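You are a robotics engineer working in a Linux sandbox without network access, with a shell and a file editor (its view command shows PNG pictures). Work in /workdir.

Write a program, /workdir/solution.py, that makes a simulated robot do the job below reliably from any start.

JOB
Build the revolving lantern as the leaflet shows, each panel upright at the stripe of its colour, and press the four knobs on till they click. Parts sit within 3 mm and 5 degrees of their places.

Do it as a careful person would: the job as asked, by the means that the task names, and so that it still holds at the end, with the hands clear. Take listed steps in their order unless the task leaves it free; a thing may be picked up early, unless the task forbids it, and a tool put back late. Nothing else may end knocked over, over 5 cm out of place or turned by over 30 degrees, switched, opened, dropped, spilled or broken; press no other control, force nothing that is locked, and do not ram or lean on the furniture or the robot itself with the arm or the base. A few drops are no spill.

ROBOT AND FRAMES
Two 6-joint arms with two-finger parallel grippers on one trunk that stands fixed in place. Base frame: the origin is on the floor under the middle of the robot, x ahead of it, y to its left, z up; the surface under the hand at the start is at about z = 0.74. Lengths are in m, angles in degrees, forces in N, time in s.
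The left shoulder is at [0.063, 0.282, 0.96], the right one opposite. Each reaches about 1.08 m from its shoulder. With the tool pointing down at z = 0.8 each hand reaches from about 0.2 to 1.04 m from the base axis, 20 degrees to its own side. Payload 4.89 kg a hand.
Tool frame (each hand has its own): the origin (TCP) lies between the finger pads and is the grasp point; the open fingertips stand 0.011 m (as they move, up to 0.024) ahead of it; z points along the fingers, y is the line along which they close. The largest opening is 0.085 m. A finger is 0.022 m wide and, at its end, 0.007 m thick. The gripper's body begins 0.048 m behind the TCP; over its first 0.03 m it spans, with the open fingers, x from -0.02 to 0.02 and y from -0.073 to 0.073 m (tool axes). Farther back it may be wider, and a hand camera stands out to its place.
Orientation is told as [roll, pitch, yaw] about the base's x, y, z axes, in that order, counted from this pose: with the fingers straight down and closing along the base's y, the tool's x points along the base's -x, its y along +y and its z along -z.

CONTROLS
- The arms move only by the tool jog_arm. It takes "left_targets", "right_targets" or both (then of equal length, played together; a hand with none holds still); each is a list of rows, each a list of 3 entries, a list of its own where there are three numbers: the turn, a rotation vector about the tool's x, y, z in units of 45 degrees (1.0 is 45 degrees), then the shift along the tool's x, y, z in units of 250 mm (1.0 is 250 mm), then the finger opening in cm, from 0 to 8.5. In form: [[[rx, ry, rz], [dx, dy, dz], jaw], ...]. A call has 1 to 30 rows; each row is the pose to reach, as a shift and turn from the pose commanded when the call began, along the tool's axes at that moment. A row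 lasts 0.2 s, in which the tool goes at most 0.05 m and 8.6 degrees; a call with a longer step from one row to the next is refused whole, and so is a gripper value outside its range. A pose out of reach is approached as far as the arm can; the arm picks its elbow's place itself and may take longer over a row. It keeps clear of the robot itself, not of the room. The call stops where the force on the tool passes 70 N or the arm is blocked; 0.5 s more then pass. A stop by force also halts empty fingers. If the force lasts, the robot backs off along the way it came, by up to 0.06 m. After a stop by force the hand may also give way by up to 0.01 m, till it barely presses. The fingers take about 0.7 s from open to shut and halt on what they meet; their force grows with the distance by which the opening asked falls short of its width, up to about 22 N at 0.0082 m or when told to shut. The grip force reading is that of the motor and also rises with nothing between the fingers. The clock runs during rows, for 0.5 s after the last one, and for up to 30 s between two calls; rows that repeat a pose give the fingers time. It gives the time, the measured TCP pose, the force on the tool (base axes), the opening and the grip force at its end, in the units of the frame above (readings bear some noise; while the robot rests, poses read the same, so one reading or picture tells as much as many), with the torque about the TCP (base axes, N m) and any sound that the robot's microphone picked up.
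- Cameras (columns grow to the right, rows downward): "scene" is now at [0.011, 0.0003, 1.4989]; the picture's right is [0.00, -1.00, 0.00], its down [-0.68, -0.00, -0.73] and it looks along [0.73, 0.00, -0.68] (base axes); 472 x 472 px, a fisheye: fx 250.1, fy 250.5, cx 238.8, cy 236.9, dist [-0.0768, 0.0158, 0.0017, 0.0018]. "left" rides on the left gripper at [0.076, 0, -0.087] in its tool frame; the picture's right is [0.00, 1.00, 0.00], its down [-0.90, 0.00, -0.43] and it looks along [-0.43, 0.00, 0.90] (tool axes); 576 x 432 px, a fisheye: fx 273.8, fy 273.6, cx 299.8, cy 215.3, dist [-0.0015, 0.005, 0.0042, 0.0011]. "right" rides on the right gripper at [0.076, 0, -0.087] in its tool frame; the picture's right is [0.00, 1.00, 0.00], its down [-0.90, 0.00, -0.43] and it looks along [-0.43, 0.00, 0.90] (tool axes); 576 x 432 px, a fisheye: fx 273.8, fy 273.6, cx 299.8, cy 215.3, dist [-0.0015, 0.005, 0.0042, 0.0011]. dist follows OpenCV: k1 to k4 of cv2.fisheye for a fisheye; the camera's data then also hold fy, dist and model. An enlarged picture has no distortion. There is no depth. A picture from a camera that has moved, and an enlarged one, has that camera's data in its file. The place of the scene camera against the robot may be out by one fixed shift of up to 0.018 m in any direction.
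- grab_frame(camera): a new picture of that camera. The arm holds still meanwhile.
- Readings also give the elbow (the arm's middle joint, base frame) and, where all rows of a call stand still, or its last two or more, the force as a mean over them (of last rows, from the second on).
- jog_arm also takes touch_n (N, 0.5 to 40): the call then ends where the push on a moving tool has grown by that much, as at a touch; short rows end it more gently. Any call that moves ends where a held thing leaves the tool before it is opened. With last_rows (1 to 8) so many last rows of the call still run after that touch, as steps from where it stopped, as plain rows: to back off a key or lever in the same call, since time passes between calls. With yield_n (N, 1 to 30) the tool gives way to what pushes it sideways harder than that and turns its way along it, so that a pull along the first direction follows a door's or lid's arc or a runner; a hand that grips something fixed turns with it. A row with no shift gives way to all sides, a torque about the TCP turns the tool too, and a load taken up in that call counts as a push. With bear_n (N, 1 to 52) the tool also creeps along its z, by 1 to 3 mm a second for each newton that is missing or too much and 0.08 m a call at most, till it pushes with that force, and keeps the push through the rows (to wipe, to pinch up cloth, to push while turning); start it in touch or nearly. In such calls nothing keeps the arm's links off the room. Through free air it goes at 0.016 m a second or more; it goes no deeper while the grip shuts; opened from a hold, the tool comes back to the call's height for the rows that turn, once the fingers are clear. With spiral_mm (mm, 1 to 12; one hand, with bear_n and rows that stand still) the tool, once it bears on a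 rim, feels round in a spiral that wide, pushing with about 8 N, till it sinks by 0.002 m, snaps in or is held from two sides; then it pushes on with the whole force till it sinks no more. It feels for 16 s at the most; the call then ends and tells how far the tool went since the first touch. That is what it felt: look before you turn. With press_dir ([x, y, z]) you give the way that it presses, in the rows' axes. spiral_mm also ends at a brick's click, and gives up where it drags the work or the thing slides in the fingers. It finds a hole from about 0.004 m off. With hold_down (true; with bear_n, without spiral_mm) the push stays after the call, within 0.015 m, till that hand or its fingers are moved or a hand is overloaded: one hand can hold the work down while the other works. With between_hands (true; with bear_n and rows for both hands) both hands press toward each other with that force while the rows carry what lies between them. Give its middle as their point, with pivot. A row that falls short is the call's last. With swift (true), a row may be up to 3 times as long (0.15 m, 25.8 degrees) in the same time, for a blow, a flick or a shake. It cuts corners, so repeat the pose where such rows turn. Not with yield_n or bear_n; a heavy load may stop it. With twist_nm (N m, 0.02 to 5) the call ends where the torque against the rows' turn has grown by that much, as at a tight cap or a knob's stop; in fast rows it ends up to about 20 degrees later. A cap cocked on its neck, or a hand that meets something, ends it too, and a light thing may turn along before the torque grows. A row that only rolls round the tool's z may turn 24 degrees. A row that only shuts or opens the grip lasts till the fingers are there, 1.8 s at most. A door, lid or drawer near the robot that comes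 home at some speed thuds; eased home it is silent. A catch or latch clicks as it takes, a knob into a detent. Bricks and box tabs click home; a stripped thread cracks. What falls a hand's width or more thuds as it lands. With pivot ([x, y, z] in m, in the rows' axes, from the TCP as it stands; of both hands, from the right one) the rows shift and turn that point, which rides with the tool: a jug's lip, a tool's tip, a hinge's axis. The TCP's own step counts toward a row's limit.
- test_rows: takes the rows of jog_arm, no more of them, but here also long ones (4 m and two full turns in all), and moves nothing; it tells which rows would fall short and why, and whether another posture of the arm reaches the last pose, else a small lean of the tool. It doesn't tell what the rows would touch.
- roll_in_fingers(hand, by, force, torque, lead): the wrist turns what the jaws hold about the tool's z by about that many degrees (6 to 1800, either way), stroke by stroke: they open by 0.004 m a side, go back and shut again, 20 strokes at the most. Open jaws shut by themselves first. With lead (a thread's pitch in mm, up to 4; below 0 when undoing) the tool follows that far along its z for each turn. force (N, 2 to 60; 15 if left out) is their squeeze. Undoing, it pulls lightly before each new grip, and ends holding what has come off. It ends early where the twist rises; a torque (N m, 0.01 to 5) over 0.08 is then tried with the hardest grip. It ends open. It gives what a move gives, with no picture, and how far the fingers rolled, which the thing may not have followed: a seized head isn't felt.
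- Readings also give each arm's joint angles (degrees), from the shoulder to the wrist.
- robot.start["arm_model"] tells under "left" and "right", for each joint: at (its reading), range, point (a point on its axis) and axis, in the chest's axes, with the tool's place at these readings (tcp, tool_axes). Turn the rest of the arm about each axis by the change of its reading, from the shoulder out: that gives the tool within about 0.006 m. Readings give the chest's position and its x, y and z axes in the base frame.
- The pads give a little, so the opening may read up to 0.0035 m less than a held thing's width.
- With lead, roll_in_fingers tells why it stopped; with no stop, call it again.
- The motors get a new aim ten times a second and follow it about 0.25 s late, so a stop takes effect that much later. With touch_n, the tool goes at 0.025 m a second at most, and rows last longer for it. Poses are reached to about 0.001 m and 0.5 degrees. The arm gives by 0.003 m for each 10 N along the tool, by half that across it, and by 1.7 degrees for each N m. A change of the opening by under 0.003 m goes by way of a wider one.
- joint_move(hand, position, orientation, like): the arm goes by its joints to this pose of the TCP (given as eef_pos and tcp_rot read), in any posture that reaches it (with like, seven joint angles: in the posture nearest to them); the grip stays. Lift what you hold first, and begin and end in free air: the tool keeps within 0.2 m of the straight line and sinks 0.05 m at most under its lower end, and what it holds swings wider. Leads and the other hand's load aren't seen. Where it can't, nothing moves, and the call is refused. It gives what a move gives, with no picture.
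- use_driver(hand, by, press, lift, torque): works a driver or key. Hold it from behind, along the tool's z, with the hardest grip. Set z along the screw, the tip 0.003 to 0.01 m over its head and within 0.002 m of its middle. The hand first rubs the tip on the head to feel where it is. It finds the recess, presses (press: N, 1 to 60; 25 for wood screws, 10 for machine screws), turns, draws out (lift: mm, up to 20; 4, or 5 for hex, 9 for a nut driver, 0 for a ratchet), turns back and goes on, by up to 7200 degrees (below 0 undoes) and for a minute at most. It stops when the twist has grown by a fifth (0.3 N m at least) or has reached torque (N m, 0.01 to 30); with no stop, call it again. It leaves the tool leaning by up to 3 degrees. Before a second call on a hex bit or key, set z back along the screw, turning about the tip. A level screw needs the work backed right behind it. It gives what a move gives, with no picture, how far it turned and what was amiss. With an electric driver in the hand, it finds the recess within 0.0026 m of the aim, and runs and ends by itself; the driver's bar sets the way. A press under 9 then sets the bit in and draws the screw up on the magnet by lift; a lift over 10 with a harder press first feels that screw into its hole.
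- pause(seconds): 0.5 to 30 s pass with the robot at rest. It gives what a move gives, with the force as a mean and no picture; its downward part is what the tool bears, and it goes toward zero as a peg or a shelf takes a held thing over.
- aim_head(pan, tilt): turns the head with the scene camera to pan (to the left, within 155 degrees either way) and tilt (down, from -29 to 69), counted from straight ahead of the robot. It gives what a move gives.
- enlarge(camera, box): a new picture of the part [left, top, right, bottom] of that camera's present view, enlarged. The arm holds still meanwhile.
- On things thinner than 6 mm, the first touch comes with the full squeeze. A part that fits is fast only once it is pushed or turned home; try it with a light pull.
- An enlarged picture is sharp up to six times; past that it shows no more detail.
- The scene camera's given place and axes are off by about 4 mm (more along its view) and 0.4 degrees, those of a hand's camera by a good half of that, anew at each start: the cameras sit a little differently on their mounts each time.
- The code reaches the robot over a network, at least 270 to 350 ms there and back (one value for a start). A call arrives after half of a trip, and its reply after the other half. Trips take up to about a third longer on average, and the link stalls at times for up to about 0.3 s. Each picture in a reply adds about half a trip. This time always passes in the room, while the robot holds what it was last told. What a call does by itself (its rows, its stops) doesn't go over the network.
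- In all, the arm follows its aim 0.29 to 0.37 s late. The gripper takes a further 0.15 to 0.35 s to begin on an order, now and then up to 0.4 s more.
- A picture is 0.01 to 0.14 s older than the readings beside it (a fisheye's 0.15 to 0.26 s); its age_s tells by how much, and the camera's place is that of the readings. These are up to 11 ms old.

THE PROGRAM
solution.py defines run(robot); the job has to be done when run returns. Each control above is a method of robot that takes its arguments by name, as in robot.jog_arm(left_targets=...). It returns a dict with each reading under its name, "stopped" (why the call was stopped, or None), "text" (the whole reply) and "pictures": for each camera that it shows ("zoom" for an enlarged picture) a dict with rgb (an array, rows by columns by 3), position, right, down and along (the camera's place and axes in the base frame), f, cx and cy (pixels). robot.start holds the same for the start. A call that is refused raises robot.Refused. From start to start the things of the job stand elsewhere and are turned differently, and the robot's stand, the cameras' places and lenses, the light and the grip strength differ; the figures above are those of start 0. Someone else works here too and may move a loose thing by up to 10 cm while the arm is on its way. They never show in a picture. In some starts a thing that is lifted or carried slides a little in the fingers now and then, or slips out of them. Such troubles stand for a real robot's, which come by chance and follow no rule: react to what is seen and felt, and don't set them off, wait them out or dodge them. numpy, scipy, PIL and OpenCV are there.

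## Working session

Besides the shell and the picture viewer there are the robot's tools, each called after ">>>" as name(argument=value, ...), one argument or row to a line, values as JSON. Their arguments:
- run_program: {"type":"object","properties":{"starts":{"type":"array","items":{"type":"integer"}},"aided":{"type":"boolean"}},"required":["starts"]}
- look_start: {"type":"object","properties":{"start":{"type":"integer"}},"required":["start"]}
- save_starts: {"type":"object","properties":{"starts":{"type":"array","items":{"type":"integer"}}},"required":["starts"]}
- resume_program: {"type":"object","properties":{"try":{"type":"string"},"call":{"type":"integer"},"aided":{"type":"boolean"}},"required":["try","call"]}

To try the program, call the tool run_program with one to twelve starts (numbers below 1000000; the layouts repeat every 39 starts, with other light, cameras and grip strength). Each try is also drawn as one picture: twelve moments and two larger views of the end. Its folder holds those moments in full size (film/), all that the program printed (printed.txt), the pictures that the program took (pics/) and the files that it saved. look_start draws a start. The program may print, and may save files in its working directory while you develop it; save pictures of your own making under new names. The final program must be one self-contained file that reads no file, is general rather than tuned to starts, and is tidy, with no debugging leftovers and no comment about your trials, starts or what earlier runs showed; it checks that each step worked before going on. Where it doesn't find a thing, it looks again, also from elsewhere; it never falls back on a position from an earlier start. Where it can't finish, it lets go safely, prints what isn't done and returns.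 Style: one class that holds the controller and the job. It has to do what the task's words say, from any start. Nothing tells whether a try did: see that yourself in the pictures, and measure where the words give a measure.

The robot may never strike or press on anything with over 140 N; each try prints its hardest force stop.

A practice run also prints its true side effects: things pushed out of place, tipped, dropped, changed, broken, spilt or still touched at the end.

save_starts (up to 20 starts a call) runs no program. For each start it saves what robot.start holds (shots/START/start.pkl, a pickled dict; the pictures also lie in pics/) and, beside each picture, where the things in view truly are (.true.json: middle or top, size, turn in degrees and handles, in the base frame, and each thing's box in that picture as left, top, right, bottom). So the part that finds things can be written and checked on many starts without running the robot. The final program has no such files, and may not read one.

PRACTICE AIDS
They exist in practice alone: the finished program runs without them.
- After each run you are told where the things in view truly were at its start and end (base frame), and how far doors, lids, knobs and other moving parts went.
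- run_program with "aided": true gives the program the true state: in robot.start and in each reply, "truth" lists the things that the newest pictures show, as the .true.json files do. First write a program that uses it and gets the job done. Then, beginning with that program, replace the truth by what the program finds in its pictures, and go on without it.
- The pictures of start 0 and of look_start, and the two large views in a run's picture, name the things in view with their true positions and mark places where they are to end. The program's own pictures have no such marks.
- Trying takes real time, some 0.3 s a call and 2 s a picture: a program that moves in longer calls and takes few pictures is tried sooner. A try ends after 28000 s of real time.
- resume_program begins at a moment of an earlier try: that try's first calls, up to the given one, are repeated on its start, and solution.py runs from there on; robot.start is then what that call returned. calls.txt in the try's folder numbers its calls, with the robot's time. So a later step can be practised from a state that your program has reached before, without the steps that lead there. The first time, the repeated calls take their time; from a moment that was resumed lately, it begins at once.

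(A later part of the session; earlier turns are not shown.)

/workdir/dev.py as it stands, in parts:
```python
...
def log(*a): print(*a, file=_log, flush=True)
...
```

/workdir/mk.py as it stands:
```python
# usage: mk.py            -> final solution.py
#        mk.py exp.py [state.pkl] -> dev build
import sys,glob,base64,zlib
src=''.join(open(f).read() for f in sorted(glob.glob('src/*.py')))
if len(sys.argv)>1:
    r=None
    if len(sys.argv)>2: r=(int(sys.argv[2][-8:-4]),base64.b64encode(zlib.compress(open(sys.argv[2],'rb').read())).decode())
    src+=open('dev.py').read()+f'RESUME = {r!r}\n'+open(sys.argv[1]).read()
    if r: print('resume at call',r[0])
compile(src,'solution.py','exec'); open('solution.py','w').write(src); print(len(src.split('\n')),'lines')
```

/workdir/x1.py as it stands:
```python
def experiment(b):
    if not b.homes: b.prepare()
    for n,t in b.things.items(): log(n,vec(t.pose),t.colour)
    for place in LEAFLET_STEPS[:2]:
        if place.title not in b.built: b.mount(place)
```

```bash
cd /workdir && python mk.py x1.py && cat > lg.sh <<'E'
#!/bin/bash
# lg.sh run [from-pattern]
f=/workdir/runs/$1/log.txt
grep -v "route.* 1 legs" $f | sed 's/, /,/g; s/STOP stopped in row \([0-9]*\) ([a-z]* hand): the force on the tool changed.*/TOUCH\1/; s/touch_n/tn/' | cut -c1-170
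E
chmod +x lg.sh
```

```text
1360 lines
```

>>> run_program(
  starts=[0],
)

```text
start 0: the program ran to its end; ended at 374 s after 148 calls; force stops 0; side effects: none; picture: runs/013_start0/film.png
truly, at the start (base frame, m): stub candle middle [0.705, -0.151, 0.759], turned 117.0 degrees; picture drum middle [1.027, 0.469, 0.784], turned 104.0 degrees; grooved post middle [0.799, -0.258, 0.836], turned -105.0 degrees; grooved post middle [0.785, -0.308, 0.836], turned -105.0 degrees; grooved post middle [0.771, -0.358, 0.836], turned -105.0 degrees; grooved post middle [0.757, -0.408, 0.836], turned -105.0 degrees; red blossom panel middle [0.808, 0.167, 0.813], turned -90.0 degrees; yellow butterfly panel middle [0.724, 0.166, 0.813], turned -90.0 degrees; green lotus panel middle [0.85, 0.167, 0.813], turned -90.0 degrees; blue moon panel middle [0.766, 0.167, 0.813], turned -90.0 degrees; top frame middle [0.969, -0.231, 0.744], turned -84.0 degrees; corner knob middle [0.632, 0.235, 0.752], turned 111.0 degrees; corner knob middle [0.683, 0.429, 0.752], turned -81.0 degrees; corner knob middle [0.914, 0.31, 0.752], turned 56.0 degrees; corner knob middle [0.712, 0.293, 0.752], turned 76.0 degrees; post block middle [0.778, -0.333, 0.755], turned -105.0 degrees
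truly, at the end (base frame, m): stub candle middle [0.825, -0.043, 0.769], turned 25.0 degrees; picture drum middle [0.825, -0.02, 0.846], turned 74.0 degrees; grooved post middle [0.799, -0.258, 0.836], turned -105.0 degrees; grooved post middle [0.785, -0.308, 0.836], turned -105.0 degrees; grooved post middle [0.771, -0.358, 0.836], turned -105.0 degrees; grooved post middle [0.757, -0.408, 0.836], turned -105.0 degrees; red blossom panel middle [0.808, 0.167, 0.813], turned -90.0 degrees; yellow butterfly panel middle [0.724, 0.166, 0.813], turned -90.0 degrees; green lotus panel middle [0.85, 0.167, 0.813], turned -90.0 degrees; blue moon panel middle [0.766, 0.167, 0.813], turned -90.0 degrees; top frame middle [0.969, -0.231, 0.744], turned -84.0 degrees; corner knob middle [0.632, 0.235, 0.752], turned 111.0 degrees; corner knob middle [0.683, 0.429, 0.752], turned -81.0 degrees; corner knob middle [0.914, 0.31, 0.752], turned 56.0 degrees; corner knob middle [0.712, 0.293, 0.752], turned 76.0 degrees; lantern floor middle [0.825, -0.02, 0.808], turned -90.0 degrees
```

```bash
cd /workdir; ./lg.sh 013_start0 | sed -n '/CALIB/,/== MOUNT/p' | grep -v "^   j\|route\|fit post [0-9]\|fit panel"; ./lg.sh 013_start0 | sed -n '/== MOUNT/,$p'
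```

```text
CALIB [825.34,-20.07,738.87,0.0,0.0,0.01] {'left': [0.9,-1.32,1.21,-0.29,-0.01,-0.09],'right': [0.5,-1.56,1.21,-0.05,0.02,-0.0]} 0.0005821696350607899 14
  fit floor @64 m0.92 d[-0.4,-0.67,0.0,0.0,0.0,-0.05] at[ 0.8249 -0.0207  0.7389] 1.6s
  fit post block @64 m0.00 d[0.0,0.0,0.0,0.0,0.0,0.0] at[0. 0. 0.] 0.0s
  fit rack @64 m0.00 d[0.0,0.0,0.0,0.0,0.0,0.0] at[0. 0. 0.] 0.0s
  fit frame @64 m0.00 d[0.0,0.0,0.0,0.0,0.0,0.0] at[0. 0. 0.] 0.0s
  fit drum @64 m0.00 d[0.0,0.0,0.0,0.0,0.0,0.0] at[0. 0. 0.] 0.1s
  fit candle @64 m0.00 d[0.0,0.0,0.0,0.0,0.0,0.0] at[0. 0. 0.] 0.0s
  fit knob 0 @64 m0.00 d[0.0,0.0,0.0,0.0,0.0,0.0] at[0. 0. 0.] 0.0s
  fit knob 1 @64 m0.00 d[0.0,0.0,0.0,0.0,0.0,0.0] at[0. 0. 0.] 0.0s
  fit knob 2 @64 m0.00 d[0.0,0.0,0.0,0.0,0.0,0.0] at[0. 0. 0.] 0.1s
  fit knob 3 @64 m0.00 d[0.0,0.0,0.0,0.0,0.0,0.0] at[0. 0. 0.] 0.0s
  fit post block @64 m0.92 d[-7.0,-4.66,0.0,0.0,0.0,0.54] at[ 0.778  -0.3335  0.7389] 0.7s
  fit post block @64 m0.55 d[4.09,-3.59,0.0,0.0,0.0,-0.05] at[0.7361 0.1964 0.7389] 0.7s
  fit post block @64 m0.46 d[-3.25,-5.14,0.0,0.0,0.0,1.88] at[ 0.806  -0.7094  0.7389] 0.5s
  fit rack @64 m0.97 d[8.09,-1.06,0.0,0.0,0.0,0.01] at[0.7911 0.1659 0.7389] 0.7s
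  fit rack @64 m0.81 d[11.06,-1.56,0.0,0.0,0.0,0.19] at[0.7814 0.1559 0.7389] 0.7s
  fit rack @64 m0.20 d[-7.43,2.35,0.0,0.0,0.0,1.07] at[ 0.8359 -0.3106  0.7389] 0.6s
  fit rack @64 m0.27 d[4.07,-7.63,0.0,0.0,0.0,0.51] at[ 0.8421 -0.3124  0.7389] 0.7s
  fit frame @64 m0.97 d[-0.35,0.12,0.0,0.0,0.0,-1.64] at[ 0.9686 -0.2319  0.7389] 0.9s
  fit frame @64 m0.32 d[-4.67,1.51,0.0,0.0,0.0,0.27] at[ 1.1023 -0.2575  0.7389] 0.8s
  fit frame @64 m0.38 d[11.58,2.94,0.0,0.0,0.0,5.9] at[ 0.9807 -0.1005  0.7389] 0.9s
  fit drum @64 m0.77 d[-1.62,2.72,0.0,0.0,0.0,0.0] at[1.0244 0.4667 0.7389] 0.8s
  fit drum @64 m0.34 d[4.78,-8.33,0.0,0.0,0.0,0.0] at[1.0038 0.4977 0.7389] 0.6s
  fit candle @64 m0.70 d[-0.45,-0.66,0.0,0.0,0.0,0.0] at[ 0.7046 -0.1517  0.7389] 0.6s
  fit candle @64 m0.35 d[-0.04,-1.0,0.0,0.0,0.0,0.0] at[1.08   0.091  0.7389] 0.6s
  fit candle @64 m0.75 d[11.05,2.19,0.0,0.0,0.0,0.0] at[0.992  0.4572 0.7389] 0.5s
  fit knob 0 @64 m1.00 d[-0.46,0.97,0.0,0.0,0.0,0.0] at[0.6835 0.429  0.7389] 0.4s
  fit knob 0 @64 m0.95 d[1.12,-0.03,0.0,0.0,0.0,0.0] at[0.7121 0.293  0.7389] 0.6s
  fit knob 0 @64 m0.99 d[-0.83,1.17,0.0,0.0,0.0,0.0] at[0.6322 0.2342 0.7389] 0.4s
  fit knob 0 @64 m1.00 d[-0.59,1.12,0.0,0.0,0.0,0.0] at[0.9144 0.3091 0.7389] 0.6s
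  fit knob 0 @64 m0.05 d[-0.34,-0.14,0.0,0.0,0.0,0.0] at[1.1127 0.4759 0.7389] 0.5s
  fit knob 0 @64 m0.37 d[0.16,4.28,0.0,0.0,0.0,0.0] at[1.0472 0.5403 0.7389] 0.4s
  fit knob 1 @64 m0.95 d[1.12,-0.03,0.0,0.0,0.0,0.0] at[0.7121 0.293  0.7389] 0.5s
  fit knob 1 @64 m0.99 d[-0.83,1.17,0.0,0.0,0.0,0.0] at[0.6322 0.2342 0.7389] 0.6s
  fit knob 1 @64 m1.00 d[-0.59,1.12,0.0,0.0,0.0,0.0] at[0.9144 0.3091 0.7389] 0.4s
  fit knob 1 @64 m0.05 d[-0.34,-0.14,0.0,0.0,0.0,0.0] at[1.1127 0.4759 0.7389] 0.4s
  fit knob 1 @64 m0.37 d[0.16,4.28,0.0,0.0,0.0,0.0] at[1.0472 0.5403 0.7389] 0.4s
  fit knob 2 @64 m0.95 d[1.12,-0.03,0.0,0.0,0.0,0.0] at[0.7121 0.293  0.7389] 0.4s
  fit knob 2 @64 m1.00 d[-0.59,1.12,0.0,0.0,0.0,0.0] at[0.9144 0.3091 0.7389] 0.5s
  fit knob 2 @64 m0.05 d[-0.34,-0.14,0.0,0.0,0.0,0.0] at[1.1127 0.4759 0.7389] 0.5s
  fit knob 2 @64 m0.37 d[0.16,4.28,0.0,0.0,0.0,0.0] at[1.0472 0.5403 0.7389] 0.4s
  fit knob 3 @64 m1.00 d[-0.59,1.12,0.0,0.0,0.0,0.0] at[0.9144 0.3091 0.7389] 0.4s
  fit knob 3 @64 m0.05 d[-0.34,-0.14,0.0,0.0,0.0,0.0] at[1.1127 0.4759 0.7389] 0.4s
  fit knob 3 @64 m0.37 d[0.16,4.28,0.0,0.0,0.0,0.0] at[1.0472 0.5403 0.7389] 0.5s
floor [824.94,-20.75,738.87,0.0,0.0,-0.04] None
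post block [777.98,-333.55,738.87,0.0,0.0,-15.46] None
rack [791.09,165.94,738.87,0.0,0.0,0.01] None
frame [968.64,-231.93,738.87,0.0,0.0,6.36] None
drum [1024.38,466.72,738.87,0.0,0.0,0.0] None
candle [704.55,-151.66,738.87,0.0,0.0,0.0] None
knob 0 [683.54,428.97,738.87,0.0,0.0,0.0] None
post 0 [757.32,-408.51,749.83,0.21,-0.2,-105.66] None
panel 0 [728.02,165.65,746.84,-0.01,-3.23,-0.22] yellow
knob 1 [632.17,234.17,738.87,0.0,0.0,0.0] None
post 1 [770.79,-358.33,749.87,0.11,0.02,-106.67] None
panel 1 [770.39,165.92,746.87,-0.0,-3.42,-0.15] blue
knob 2 [712.12,292.97,738.87,0.0,0.0,0.0] None
post 2 [784.7,-308.3,749.81,-0.05,-0.15,-105.97] None
panel 2 [812.39,165.88,746.83,-0.02,-3.45,-0.2] red
knob 3 [914.41,309.12,738.87,0.0,0.0,0.0] None
post 3 [798.67,-258.17,749.87,0.06,-0.08,-106.73] None
panel 3 [854.33,165.96,746.82,-0.0,-3.44,-0.07] green
== MOUNT candle call 75 t187.3
== MOUNT candle call 75 t187.3
 plan ['candle'] ('candle','right',array([15.,10.,-0.]),array([0.0023,0.0006,0.0445]),-90,np.float64(0.94)) 6.7s
   j76 t221.8 l n15  p[0.6084,0.1738,1.0695] r[0.0,-35.0,-41.7] F[0.0,-0.1,-0.6] T[-0.01,0.0,0.0] g0.0854  
  route right 2 legs 0.2s
   j77 t224.9 r n9  p[0.7197,-0.1472,0.97] r[-0.2,10.1,15.1] F[-0.5,-0.4,0.1] T[0.02,0.0,0.01] g0.0852  
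   j78 t227.2 r n7  p[0.7194,-0.1493,0.8574] r[-0.2,10.1,15.0] F[0.0,0.5,0.2] T[0.06,0.01,-0.02] g0.0852  
   j79 t228.4 r n1  p[0.7194,-0.1493,0.8575] r[-0.2,10.0,15.0] F[0.3,-0.1,0.1] T[0.03,-0.03,0.02] g0.0852  
  fit candle @81 m0.90 d[-0.5,0.07,0.0,0.0,0.0,0.0] at[ 0.7041 -0.1516  0.7389] 0.3s
   j82 t232.4 r n1  p[0.7195,-0.1493,0.8576] r[0.2,9.9,15.1] F[-0.1,1.2,-0.2] T[0.01,0.02,-0.02] g0.0441  
   j83 t234.0 r n3  p[0.7165,-0.1474,0.8414] r[0.2,10.0,15.1] F[1.0,0.2,0.3] T[-0.02,0.03,0.02] g0.0441  
   j84 t238.0 r n15 {'tn': 5} p[0.7069,-0.1513,0.784] r[0.2,10.0,15.1] F[-0.7,-0.5,0.2] T[-0.04,-0.03,-0.02] g0.0441  
   j85 t239.6 r n3  p[0.707,-0.1511,0.7831] r[0.2,10.0,15.1] F[0.3,-0.9,0.9] T[-0.01,0.02,0.02] g0.0441  
   j86 t241.2 r n3  p[0.7071,-0.1511,0.7832] r[-0.2,10.0,14.6] F[0.1,0.0,-0.2] T[0.0,0.02,-0.03] g0.0441  
   j87 t242.8 r n3  p[0.7062,-0.1501,0.7833] r[-0.2,10.0,14.6] F[0.8,-0.2,0.9] T[0.01,-0.03,0.01] g0.0441  
   j88 t244.4 r n3  p[0.7062,-0.1501,0.7833] r[-0.2,10.0,15.1] F[1.1,0.2,0.1] T[0.01,-0.04,0.02] g0.0441  
   j89 t246.1 r n1  p[0.7062,-0.1501,0.7833] r[-0.2,10.0,15.1] F[-0.1,0.3,-0.1] T[0.01,0.0,-0.02] g0.0237  
   j90 t247.9 r n4 {'tn': 15} p[0.7061,-0.1514,0.7951] r[-0.2,10.0,15.1] F[-0.7,0.0,-0.6] T[0.0,-0.01,-0.01] g0.0237  
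  route right 2 legs 1.3s
   j91 t254.8 r n23  p[0.7143,-0.1286,0.8757] r[0.2,10.1,-74.9] F[-0.5,-0.7,0.5] T[0.0,-0.01,-0.01] g0.0237  
   j92 t257.4 r n8  p[0.8251,-0.0461,0.837] r[0.2,10.1,-74.9] F[-0.4,-0.3,0.1] T[0.01,-0.04,-0.01] g0.0237  
  fit floor @94 m0.97 d[0.11,0.31,0.0,0.0,0.0,0.08] at[ 0.8251 -0.0204  0.7389] 0.6s
  fit candle @94 m0.91 d[0.65,-0.29,1.85,0.02,-3.07,-0.03] at[ 0.8247 -0.045   0.7907] 0.3s
   j96 t262.6 r n3  p[0.8258,-0.0472,0.8214] r[-0.1,13.4,-75.0] F[0.8,0.2,0.2] T[-0.03,0.01,0.01] g0.0237  
  fit floor @98 m0.97 d[-0.26,0.28,0.0,0.0,0.0,0.03] at[ 0.8248 -0.0202  0.7389] 0.7s
  fit candle @98 m0.94 d[0.32,0.02,-0.07,-0.24,-0.05,-0.05] at[ 0.8246 -0.0434  0.7754] 0.3s
   j100 t267.8 r n3  p[0.826,-0.0464,0.8172] r[-0.2,12.9,-75.0] F[-0.3,0.4,-0.2] T[0.02,-0.03,-0.03] g0.0237  
   j101 t270.4 r n8 {'tn': 2.5} p[0.8264,-0.0468,0.8096] r[-0.2,13.1,-75.0] F[-0.8,2.2,0.4] T[0.1,0.03,0.01] g0.0237  
   j102 t271.6 r n1 {'tn': 4} p[0.8264,-0.0466,0.8052] r[-0.3,13.0,-75.0] F[0.1,1.8,0.4] T[0.03,0.01,0.0] g0.0237  
   j103 t274.8 r n23 {'tn': 5} p[0.8263,-0.046,0.7972] r[-0.2,12.9,-75.0] F[0.5,0.9,0.8] T[0.04,-0.03,-0.03] g0.0237  TOUCH12
   j104 t276.8 r n1  p[0.8263,-0.046,0.7972] r[-0.2,12.9,-75.0] F[-0.1,0.2,0.2] T[-0.04,0.01,0.0] g0.0318  
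   j105 t279.6 r n9 {'tn': 8} p[0.8281,-0.055,0.8318] r[-0.2,12.9,-75.0] F[-0.4,-0.5,0.0] T[-0.01,-0.02,0.03] g0.0318  
   j106 t281.3 r n4  p[0.8302,-0.0632,0.8705] r[-0.3,12.9,-75.0] F[0.1,-0.2,-0.3] T[0.02,0.0,0.03] g0.0318  
   j107 t283.3 r n1  p[0.8302,-0.0631,0.8704] r[-0.3,12.9,-75.0] F[0.1,0.2,0.2] T[0.03,0.02,-0.01] g0.0854  
  fit floor @109 m0.96 d[-0.11,-0.15,0.0,0.0,0.0,-0.04] at[ 0.8247 -0.0203  0.7389] 0.8s
  fit candle @109 m0.99 d[-0.41,0.09,-2.18,0.07,0.34,0.0] at[ 0.8251 -0.0424  0.749 ] 0.5s
 VERIFY candle False [0.42,0.96,-7.85,0.23,-0.02,-90.0]
== MOUNT drum call 110 t284.7
 plan ['drum'] ('drum','left',array([  0.,-18.,  0.]),array([-0.005 , 0.    , 0.0985]),-30,np.float64(2.79)) 3.5s
  route right 2 legs 0.6s
   j111 t293.7 r n7  p[0.8303,-0.0633,0.973] r[-0.3,12.9,-75.0] F[0.6,-0.4,-0.2] T[-0.03,-0.01,-0.01] g0.0854  
   j112 t300.7 r n30  p[0.6097,-0.2152,1.0682] r[0.3,-35.1,41.4] F[-1.2,0.3,-0.7] T[0.0,0.0,0.03] g0.0854  
   j113 t301.9 r n1  p[0.6097,-0.2152,1.0682] r[0.3,-35.1,41.9] F[0.0,1.3,0.4] T[0.0,-0.01,-0.02] g0.0854  
  route left 2 legs 0.5s
   j114 t307.8 l n22  p[0.9949,0.4693,0.9713] r[-0.1,-18.0,0.2] F[0.1,-0.6,0.3] T[0.02,-0.02,0.0] g0.0854  
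   j115 t309.8 l n5  p[0.9951,0.4671,0.9088] r[-0.1,-18.0,0.2] F[0.5,-0.2,-0.7] T[0.01,-0.01,0.01] g0.0854  
   j116 t310.9 l n1  p[0.9951,0.4671,0.909] r[-0.1,-18.0,0.2] F[-0.1,-0.5,0.0] T[0.0,-0.02,-0.02] g0.0854  
  fit drum @118 m0.96 d[1.39,1.87,0.0,0.0,0.0,0.0] at[1.0258 0.4686 0.7389] 0.3s
   j119 t315.0 l n1  p[0.9951,0.4671,0.909] r[-0.1,-18.0,0.2] F[-0.4,0.3,0.4] T[-0.02,-0.02,-0.03] g0.0341  
   j120 t316.6 l n3  p[1.0018,0.4692,0.8944] r[-0.1,-18.0,0.2] F[-1.0,0.4,-0.4] T[-0.01,0.01,-0.02] g0.0341  
   j121 t320.8 l n16 {'tn': 5} p[1.0211,0.4696,0.8374] r[-0.1,-18.0,0.2] F[0.0,-0.8,-0.1] T[0.01,-0.01,0.0] g0.0341  
   j122 t322.4 l n3  p[1.0199,0.4693,0.8376] r[0.4,-18.0,-0.3] F[0.1,-0.1,0.3] T[0.0,-0.01,0.03] g0.0341  
   j123 t324.0 l n3  p[1.021,0.4685,0.8369] r[0.3,-17.9,-0.3] F[0.4,0.4,0.4] T[-0.04,-0.04,-0.02] g0.0341  
   j124 t325.8 l n1  p[1.0209,0.4686,0.8372] r[-0.2,-18.0,-0.2] F[0.1,-0.6,0.2] T[0.03,0.03,-0.01] g0.0138  
   j125 t327.6 l n4 {'tn': 15} p[1.0209,0.4685,0.8486] r[-0.2,-17.9,-0.1] F[0.5,1.0,0.1] T[0.02,0.0,0.0] g0.0138  
  route left 3 legs 0.6s
   j126 t331.4 l n11  p[0.9797,0.4683,1.0591] r[-0.2,-17.9,-0.1] F[0.8,-1.2,-0.7] T[0.0,-0.01,0.04] g0.0138  
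   j127 t337.0 l n23  p[0.8218,-0.0193,1.0574] r[0.2,-18.1,-30.0] F[0.1,-1.2,-0.4] T[-0.01,0.01,0.02] g0.0138  
   j128 t339.0 l n5  p[0.8211,-0.0172,0.9949] r[0.2,-18.0,-29.9] F[-0.6,0.5,-0.6] T[0.02,0.01,0.0] g0.0138  
  fit floor @130 m0.96 d[0.49,0.43,0.0,0.0,0.0,0.02] at[ 0.8252 -0.0199  0.7389] 0.9s
  fit drum @130 m0.91 d[0.02,0.23,0.76,0.07,-0.04,-0.06] at[ 0.8258 -0.0195  0.8959] 0.7s
   j132 t344.9 l n3  p[0.821,-0.0172,0.9807] r[0.2,-18.0,-30.0] F[-0.2,0.0,-0.1] T[0.0,-0.01,0.0] g0.0138  
  fit floor @134 m0.96 d[0.28,-0.12,0.0,0.0,0.0,-0.03] at[ 0.8254 -0.02    0.7389] 0.9s
  fit drum @134 m0.92 d[-0.66,0.1,0.61,0.13,0.14,-0.06] at[ 0.8262 -0.0199  0.8813] 0.7s
   j136 t350.8 l n3  p[0.8198,-0.0171,0.9787] r[0.2,-18.0,-30.0] F[-0.5,0.0,0.3] T[0.01,-0.01,-0.01] g0.0138  
   j137 t352.4 l n3  p[0.8199,-0.0171,0.9785] r[0.2,-18.0,-29.9] F[0.0,0.0,0.1] T[0.03,-0.01,0.0] g0.0138  
   j138 t355.2 l n9 {'tn': 2.5} p[0.8205,-0.0176,0.9704] r[0.2,-18.0,-29.9] F[0.9,-0.3,-0.4] T[-0.03,-0.02,-0.04] g0.0138  
   j139 t360.2 l n20 {'tn': 4} p[0.8207,-0.0176,0.899] r[0.2,-18.1,-29.9] F[0.0,-0.3,0.8] T[-0.03,0.04,-0.02] g0.0138  TOUCH20
   j140 t361.8 l n2 {'tn': 6} p[0.8205,-0.0176,0.899] r[0.3,-18.3,-30.5] F[-0.3,0.1,1.3] T[0.02,0.04,-0.02] g0.0138  TOUCH2
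   j141 t363.5 l n2 {'tn': 9} p[0.8203,-0.0176,0.8989] r[0.2,-18.4,-29.9] F[-0.6,0.1,1.7] T[0.01,0.03,0.0] g0.0138  TOUCH2
   j142 t365.1 l n1  p[0.8204,-0.0176,0.899] r[-0.1,-17.9,-29.8] F[-0.1,-0.8,-0.4] T[0.01,-0.04,0.02] g0.0216  
   j143 t367.9 l n9 {'tn': 8} p[0.8106,-0.0126,0.9316] r[-0.1,-18.0,-29.8] F[-0.8,-0.4,0.2] T[0.01,0.01,0.0] g0.0216  
   j144 t369.7 l n4  p[0.799,-0.0057,0.97] r[-0.1,-18.0,-29.8] F[-0.5,0.5,0.3] T[0.01,0.01,0.0] g0.0216  
   j145 t371.6 l n1  p[0.799,-0.0058,0.9698] r[-0.1,-17.9,-29.8] F[-0.1,-0.2,-0.3] T[0.04,-0.01,0.01] g0.0852  
  fit floor @147 m0.95 d[0.05,0.06,0.0,0.0,0.0,-0.02] at[ 0.8255 -0.0199  0.7389] 0.8s
  fit drum @147 m0.94 d[-1.05,0.36,-0.35,-0.0,0.55,-0.01] at[ 0.8255 -0.0197  0.799 ] 0.5s
 VERIFY drum False [-0.03,0.2,8.12,0.04,0.25,-29.82]
```

```bash
cd /workdir && ls && wc -l src/*.py && cat mk.py dev.py x1.py lg.sh off.py
```

```text
ba0.py
ba1.py
c0.npy
c1.npz
dev.py
exp_survey.py
floors.pkl
g1.py
g2.py
lay.py
lg.sh
lib0.py
mk.py
mont.py
off.py
pics
runs
shots
solution.py
src
start0
t1.py
t2.py
t3.py
t4.py
t5.py
t6.py
t7.py
vis0.py
x1.py
x2.py
  223 src/a_geom.py
  171 src/b_shapes.py
  270 src/c_vision.py
   82 src/d_parts.py
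  543 src/e_builder.py
 1289 total
# usage: mk.py            -> final solution.py
#        mk.py exp.py [state.pkl] -> dev build
import sys,glob,base64,zlib
src=''.join(open(f).read() for f in sorted(glob.glob('src/*.py')))
if len(sys.argv)>1:
    r=None
    if len(sys.argv)>2: r=(int(sys.argv[2][-8:-4]),base64.b64encode(zlib.compress(open(sys.argv[2],'rb').read())).decode())
    src+=open('dev.py').read()+f'RESUME = {r!r}\n'+open(sys.argv[1]).read()
    if r: print('resume at call',r[0])
compile(src,'solution.py','exec'); open('solution.py','w').write(src); print(len(src.split('\n')),'lines')


# ================================================================ dev harness
import pickle, base64, time as _t, traceback, zlib
np.set_printoptions(precision=4, suppress=True, linewidth=170)
_log = open('log.txt', 'w')
def log(*a): print(*a, file=_log, flush=True)
class Proxy:
    def __init__(s, robot, n=0): s.r, s.n, s.start, s.Refused, s.time = robot, n, robot.start, robot.Refused, 0
    def __getattr__(s, name):
        def call(**kw):
            r = getattr(s.r, name)(**kw); s.n += 1; s.time = r.get('time', s.time)
            if name == 'jog_arm':
                h = 'left' if 'left_targets' in kw else 'right'
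                o = {k: v for k, v in kw.items() if not k.endswith('targets')}
                extra = {k: v for k, v in r.items() if not k.startswith(('left', 'right', 'chest', 'head', 'time', 'text', 'pictures', 'stopped'))}
                log(f"   j{s.n} t{s.time} {h[0]} n{len(kw[h+'_targets'])} {o or ''} p{r[h+'_eef_pos']} r{r[h+'_tcp_rot']} F{r[h+'_ft_force']} T{r[h+'_wrist_torque']} g{r[h+'_finger_gap']}", extra or '', 'STOP ' + r['stopped'][:110] if r['stopped'] else '')
                notes = [l for l in r['text'].split('\n') if not l.startswith(('left', 'right', 'chest', 'head', 'time', 'stopped in'))]
                if notes: log('   NOTE', notes)
            return r
        return call
def overlay(shot, form, pose):
    im = np.ascontiguousarray(shot.image[:, :, ::-1].astype(np.uint8))
    rows, bold = visible_edges(form, pose, shot)
    if len(rows):
        px, _ = edge_pixels(shot, pose, rows); off, w = find_edges(shot, pose, rows, 1.5)
        for p, b, ww in zip(px, bold, w):
            cv2.circle(im, tuple((p * 16).astype(int).tolist()), 16, ((0, 255, 0) if b else (255, 255, 0)) if ww > .15 else ((255, 0, 255) if b else (255, 0, 0)), -1, cv2.LINE_AA, 4)
    return im
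def vec(p): return np.r_[p[:3, 3] * 1000, Rotation.from_matrix(p[:3, :3]).as_rotvec(degrees=True)].round(2).tolist()
class Dev(LanternBuilder):
    def state(s): return {k: v for k, v in s.__dict__.items() if k != 'robot'}
    def dump(s, tag):
        st = s.state(); st['readings'] = {k: v for k, v in st['readings'].items() if k != 'pictures'}
        st['lens'] = {h: dict(s.lens[h], rgb=np.zeros((432, 576, 0))) for h in HANDS}
        pickle.dump(st, open(f'{tag}_{s.robot.n:04d}.pkl', 'wb'))
    def look(s, hands, points=None):
        shots = super().look(hands, points)
        for k, (h, sh) in enumerate(zip(hands, shots)): sh.n = s.robot.n - len(hands) + 1 + k; sh.hand = h
        s.dump('look'); return shots
    def fit(s, name, shots, spread=None, pivot=None):
        t = _t.process_time(); f = super().fit(name, shots, spread, pivot); th = s.things[name]; pv = th.pose if pivot is None else pivot
        log(f"  fit {name} @{shots[0].n} m{f.match:.2f} d{vec(inverse(pv) @ f.pose @ inverse(th.pose) @ pv)} at{f.pose[:3,3]} {_t.process_time()-t:.1f}s")
        if len(shots) <= 2: cv2.imwrite(f"fit_{shots[0].n:04d}_{name.replace(' ', '')}.jpg", np.hstack([overlay(sh, SHAPES[th.kind], f.pose) for sh in shots]), [1, 88])
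        return f
    def plan(s, names, seat=None, kit=None):
        t = _t.process_time(); p = super().plan(names, seat, kit)
        log(' plan', names, p and (p.name, p.hand, tool_angles(p.grip).round(), p.grip[:3, 3], round(yaw_of(p.turn)), round(p.cost, 2)), f'{_t.process_time()-t:.1f}s'); return p
    def route(s, hand, goal):
        t = _t.process_time(); r = super().route(hand, goal); log(f'  route {hand} {len(r)-1} legs {_t.process_time()-t:.1f}s'); return r
    def mount(s, place):
        s.dump('state'); log(f'== MOUNT {place.title} call {s.robot.n} t{s.robot.time}'); return super().mount(place)
    def verify(s, name, place):
        ok = super().verify(name, place); log(' VERIFY', name, ok, vec(inverse(s.seat(place)) @ s.things[name].pose)); return ok
_solve = solve_mounts
def solve_mounts(floor, views):
    r = _solve(floor, views); log('CALIB', vec(r[0]), {h: vec(inverse(CAMERA_MOUNT) @ e @ CAMERA_MOUNT) for h, e in r[1].items()}, r[2], len(views)); return r
def run(robot):
    if RESUME:
        b = Dev.__new__(Dev); b.__dict__.update(pickle.loads(zlib.decompress(base64.b64decode(RESUME[1])))); b.robot = Proxy(robot, RESUME[0])
    else: b = Dev(Proxy(robot))
    try: experiment(b)
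    except Exception: log(traceback.format_exc()); print(traceback.format_exc()[-400:])
    b.dump('end')
def experiment(b):
    if not b.homes: b.prepare()
    for n,t in b.things.items(): log(n,vec(t.pose),t.colour)
    for place in LEAFLET_STEPS[:2]:
        if place.title not in b.built: b.mount(place)
#!/bin/bash
# lg.sh run [from-pattern]
f=/workdir/runs/$1/log.txt
grep -v "route.* 1 legs" $f | sed 's/, /,/g; s/STOP stopped in row \([0-9]*\) ([a-z]* hand): the force on the tool changed.*/TOUCH\1/; s/touch_n/tn/' | cut -c1-170
import json,glob,time,sys,pickle,os
exec(''.join(open(f).read() for f in sorted(glob.glob('/workdir/src/*.py'))))
np.set_printoptions(precision=4,suppress=True,linewidth=170)
_d=open('/workdir/dev.py').read(); exec(_d[_d.index('def overlay'):_d.index('class Dev')])
def pic(f):
    d=json.load(open(f.replace('.png','.json'))); d['rgb']=cv2.imread(f)[:,:,::-1].copy(); return d
def builder(f):
    b=LanternBuilder.__new__(LanternBuilder); b.__dict__.update(pickle.load(open(f,'rb'))); return b
def looks(run): return sorted(glob.glob(f'runs/{run}/look_*.pkl'))
def load(run,n):
    """builder and shots of the look that contains call n"""
    f=[f for f in looks(run) if int(f[-8:-4])>=n][0]; b=builder(f); last=int(f[-8:-4])
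    calls=[l.split() for l in open(f'runs/{run}/calls.txt')]; en=[int(c[0]) for c in calls if c[-1]=='enlarge']
    zs=sorted(glob.glob(f'runs/{run}/pics/*_zoom.json'),key=lambda z:int(os.path.basename(z).split('_')[0])); en=en[len(en)-len(zs):]
    shots=[]
    for k in ([last-1,last] if last-1 in en else [last]):
        p=pic(zs[en.index(k)].replace('.json','.png'))
        h=min(HANDS,key=lambda h:np.linalg.norm(b.tool(h)[:3,3]-p['position']))
        sol=placed(b.tool(h),gripper_solids(b.gap(h))[:-3])+placed(b.tool(OTHER[h]),gripper_solids(b.gap(OTHER[h])))
        s=make_shot(p,b.tool(h),b.mount_error[h],sol); s.hand=h; s.n=k; s.picture=p; shots.append(s)
    return b,shots
def tile(ims,cols):
    ims=ims+[ims[0]*0]*(-len(ims)%cols); return np.vstack([np.hstack(ims[i:i+cols]) for i in range(0,len(ims),cols)])
```

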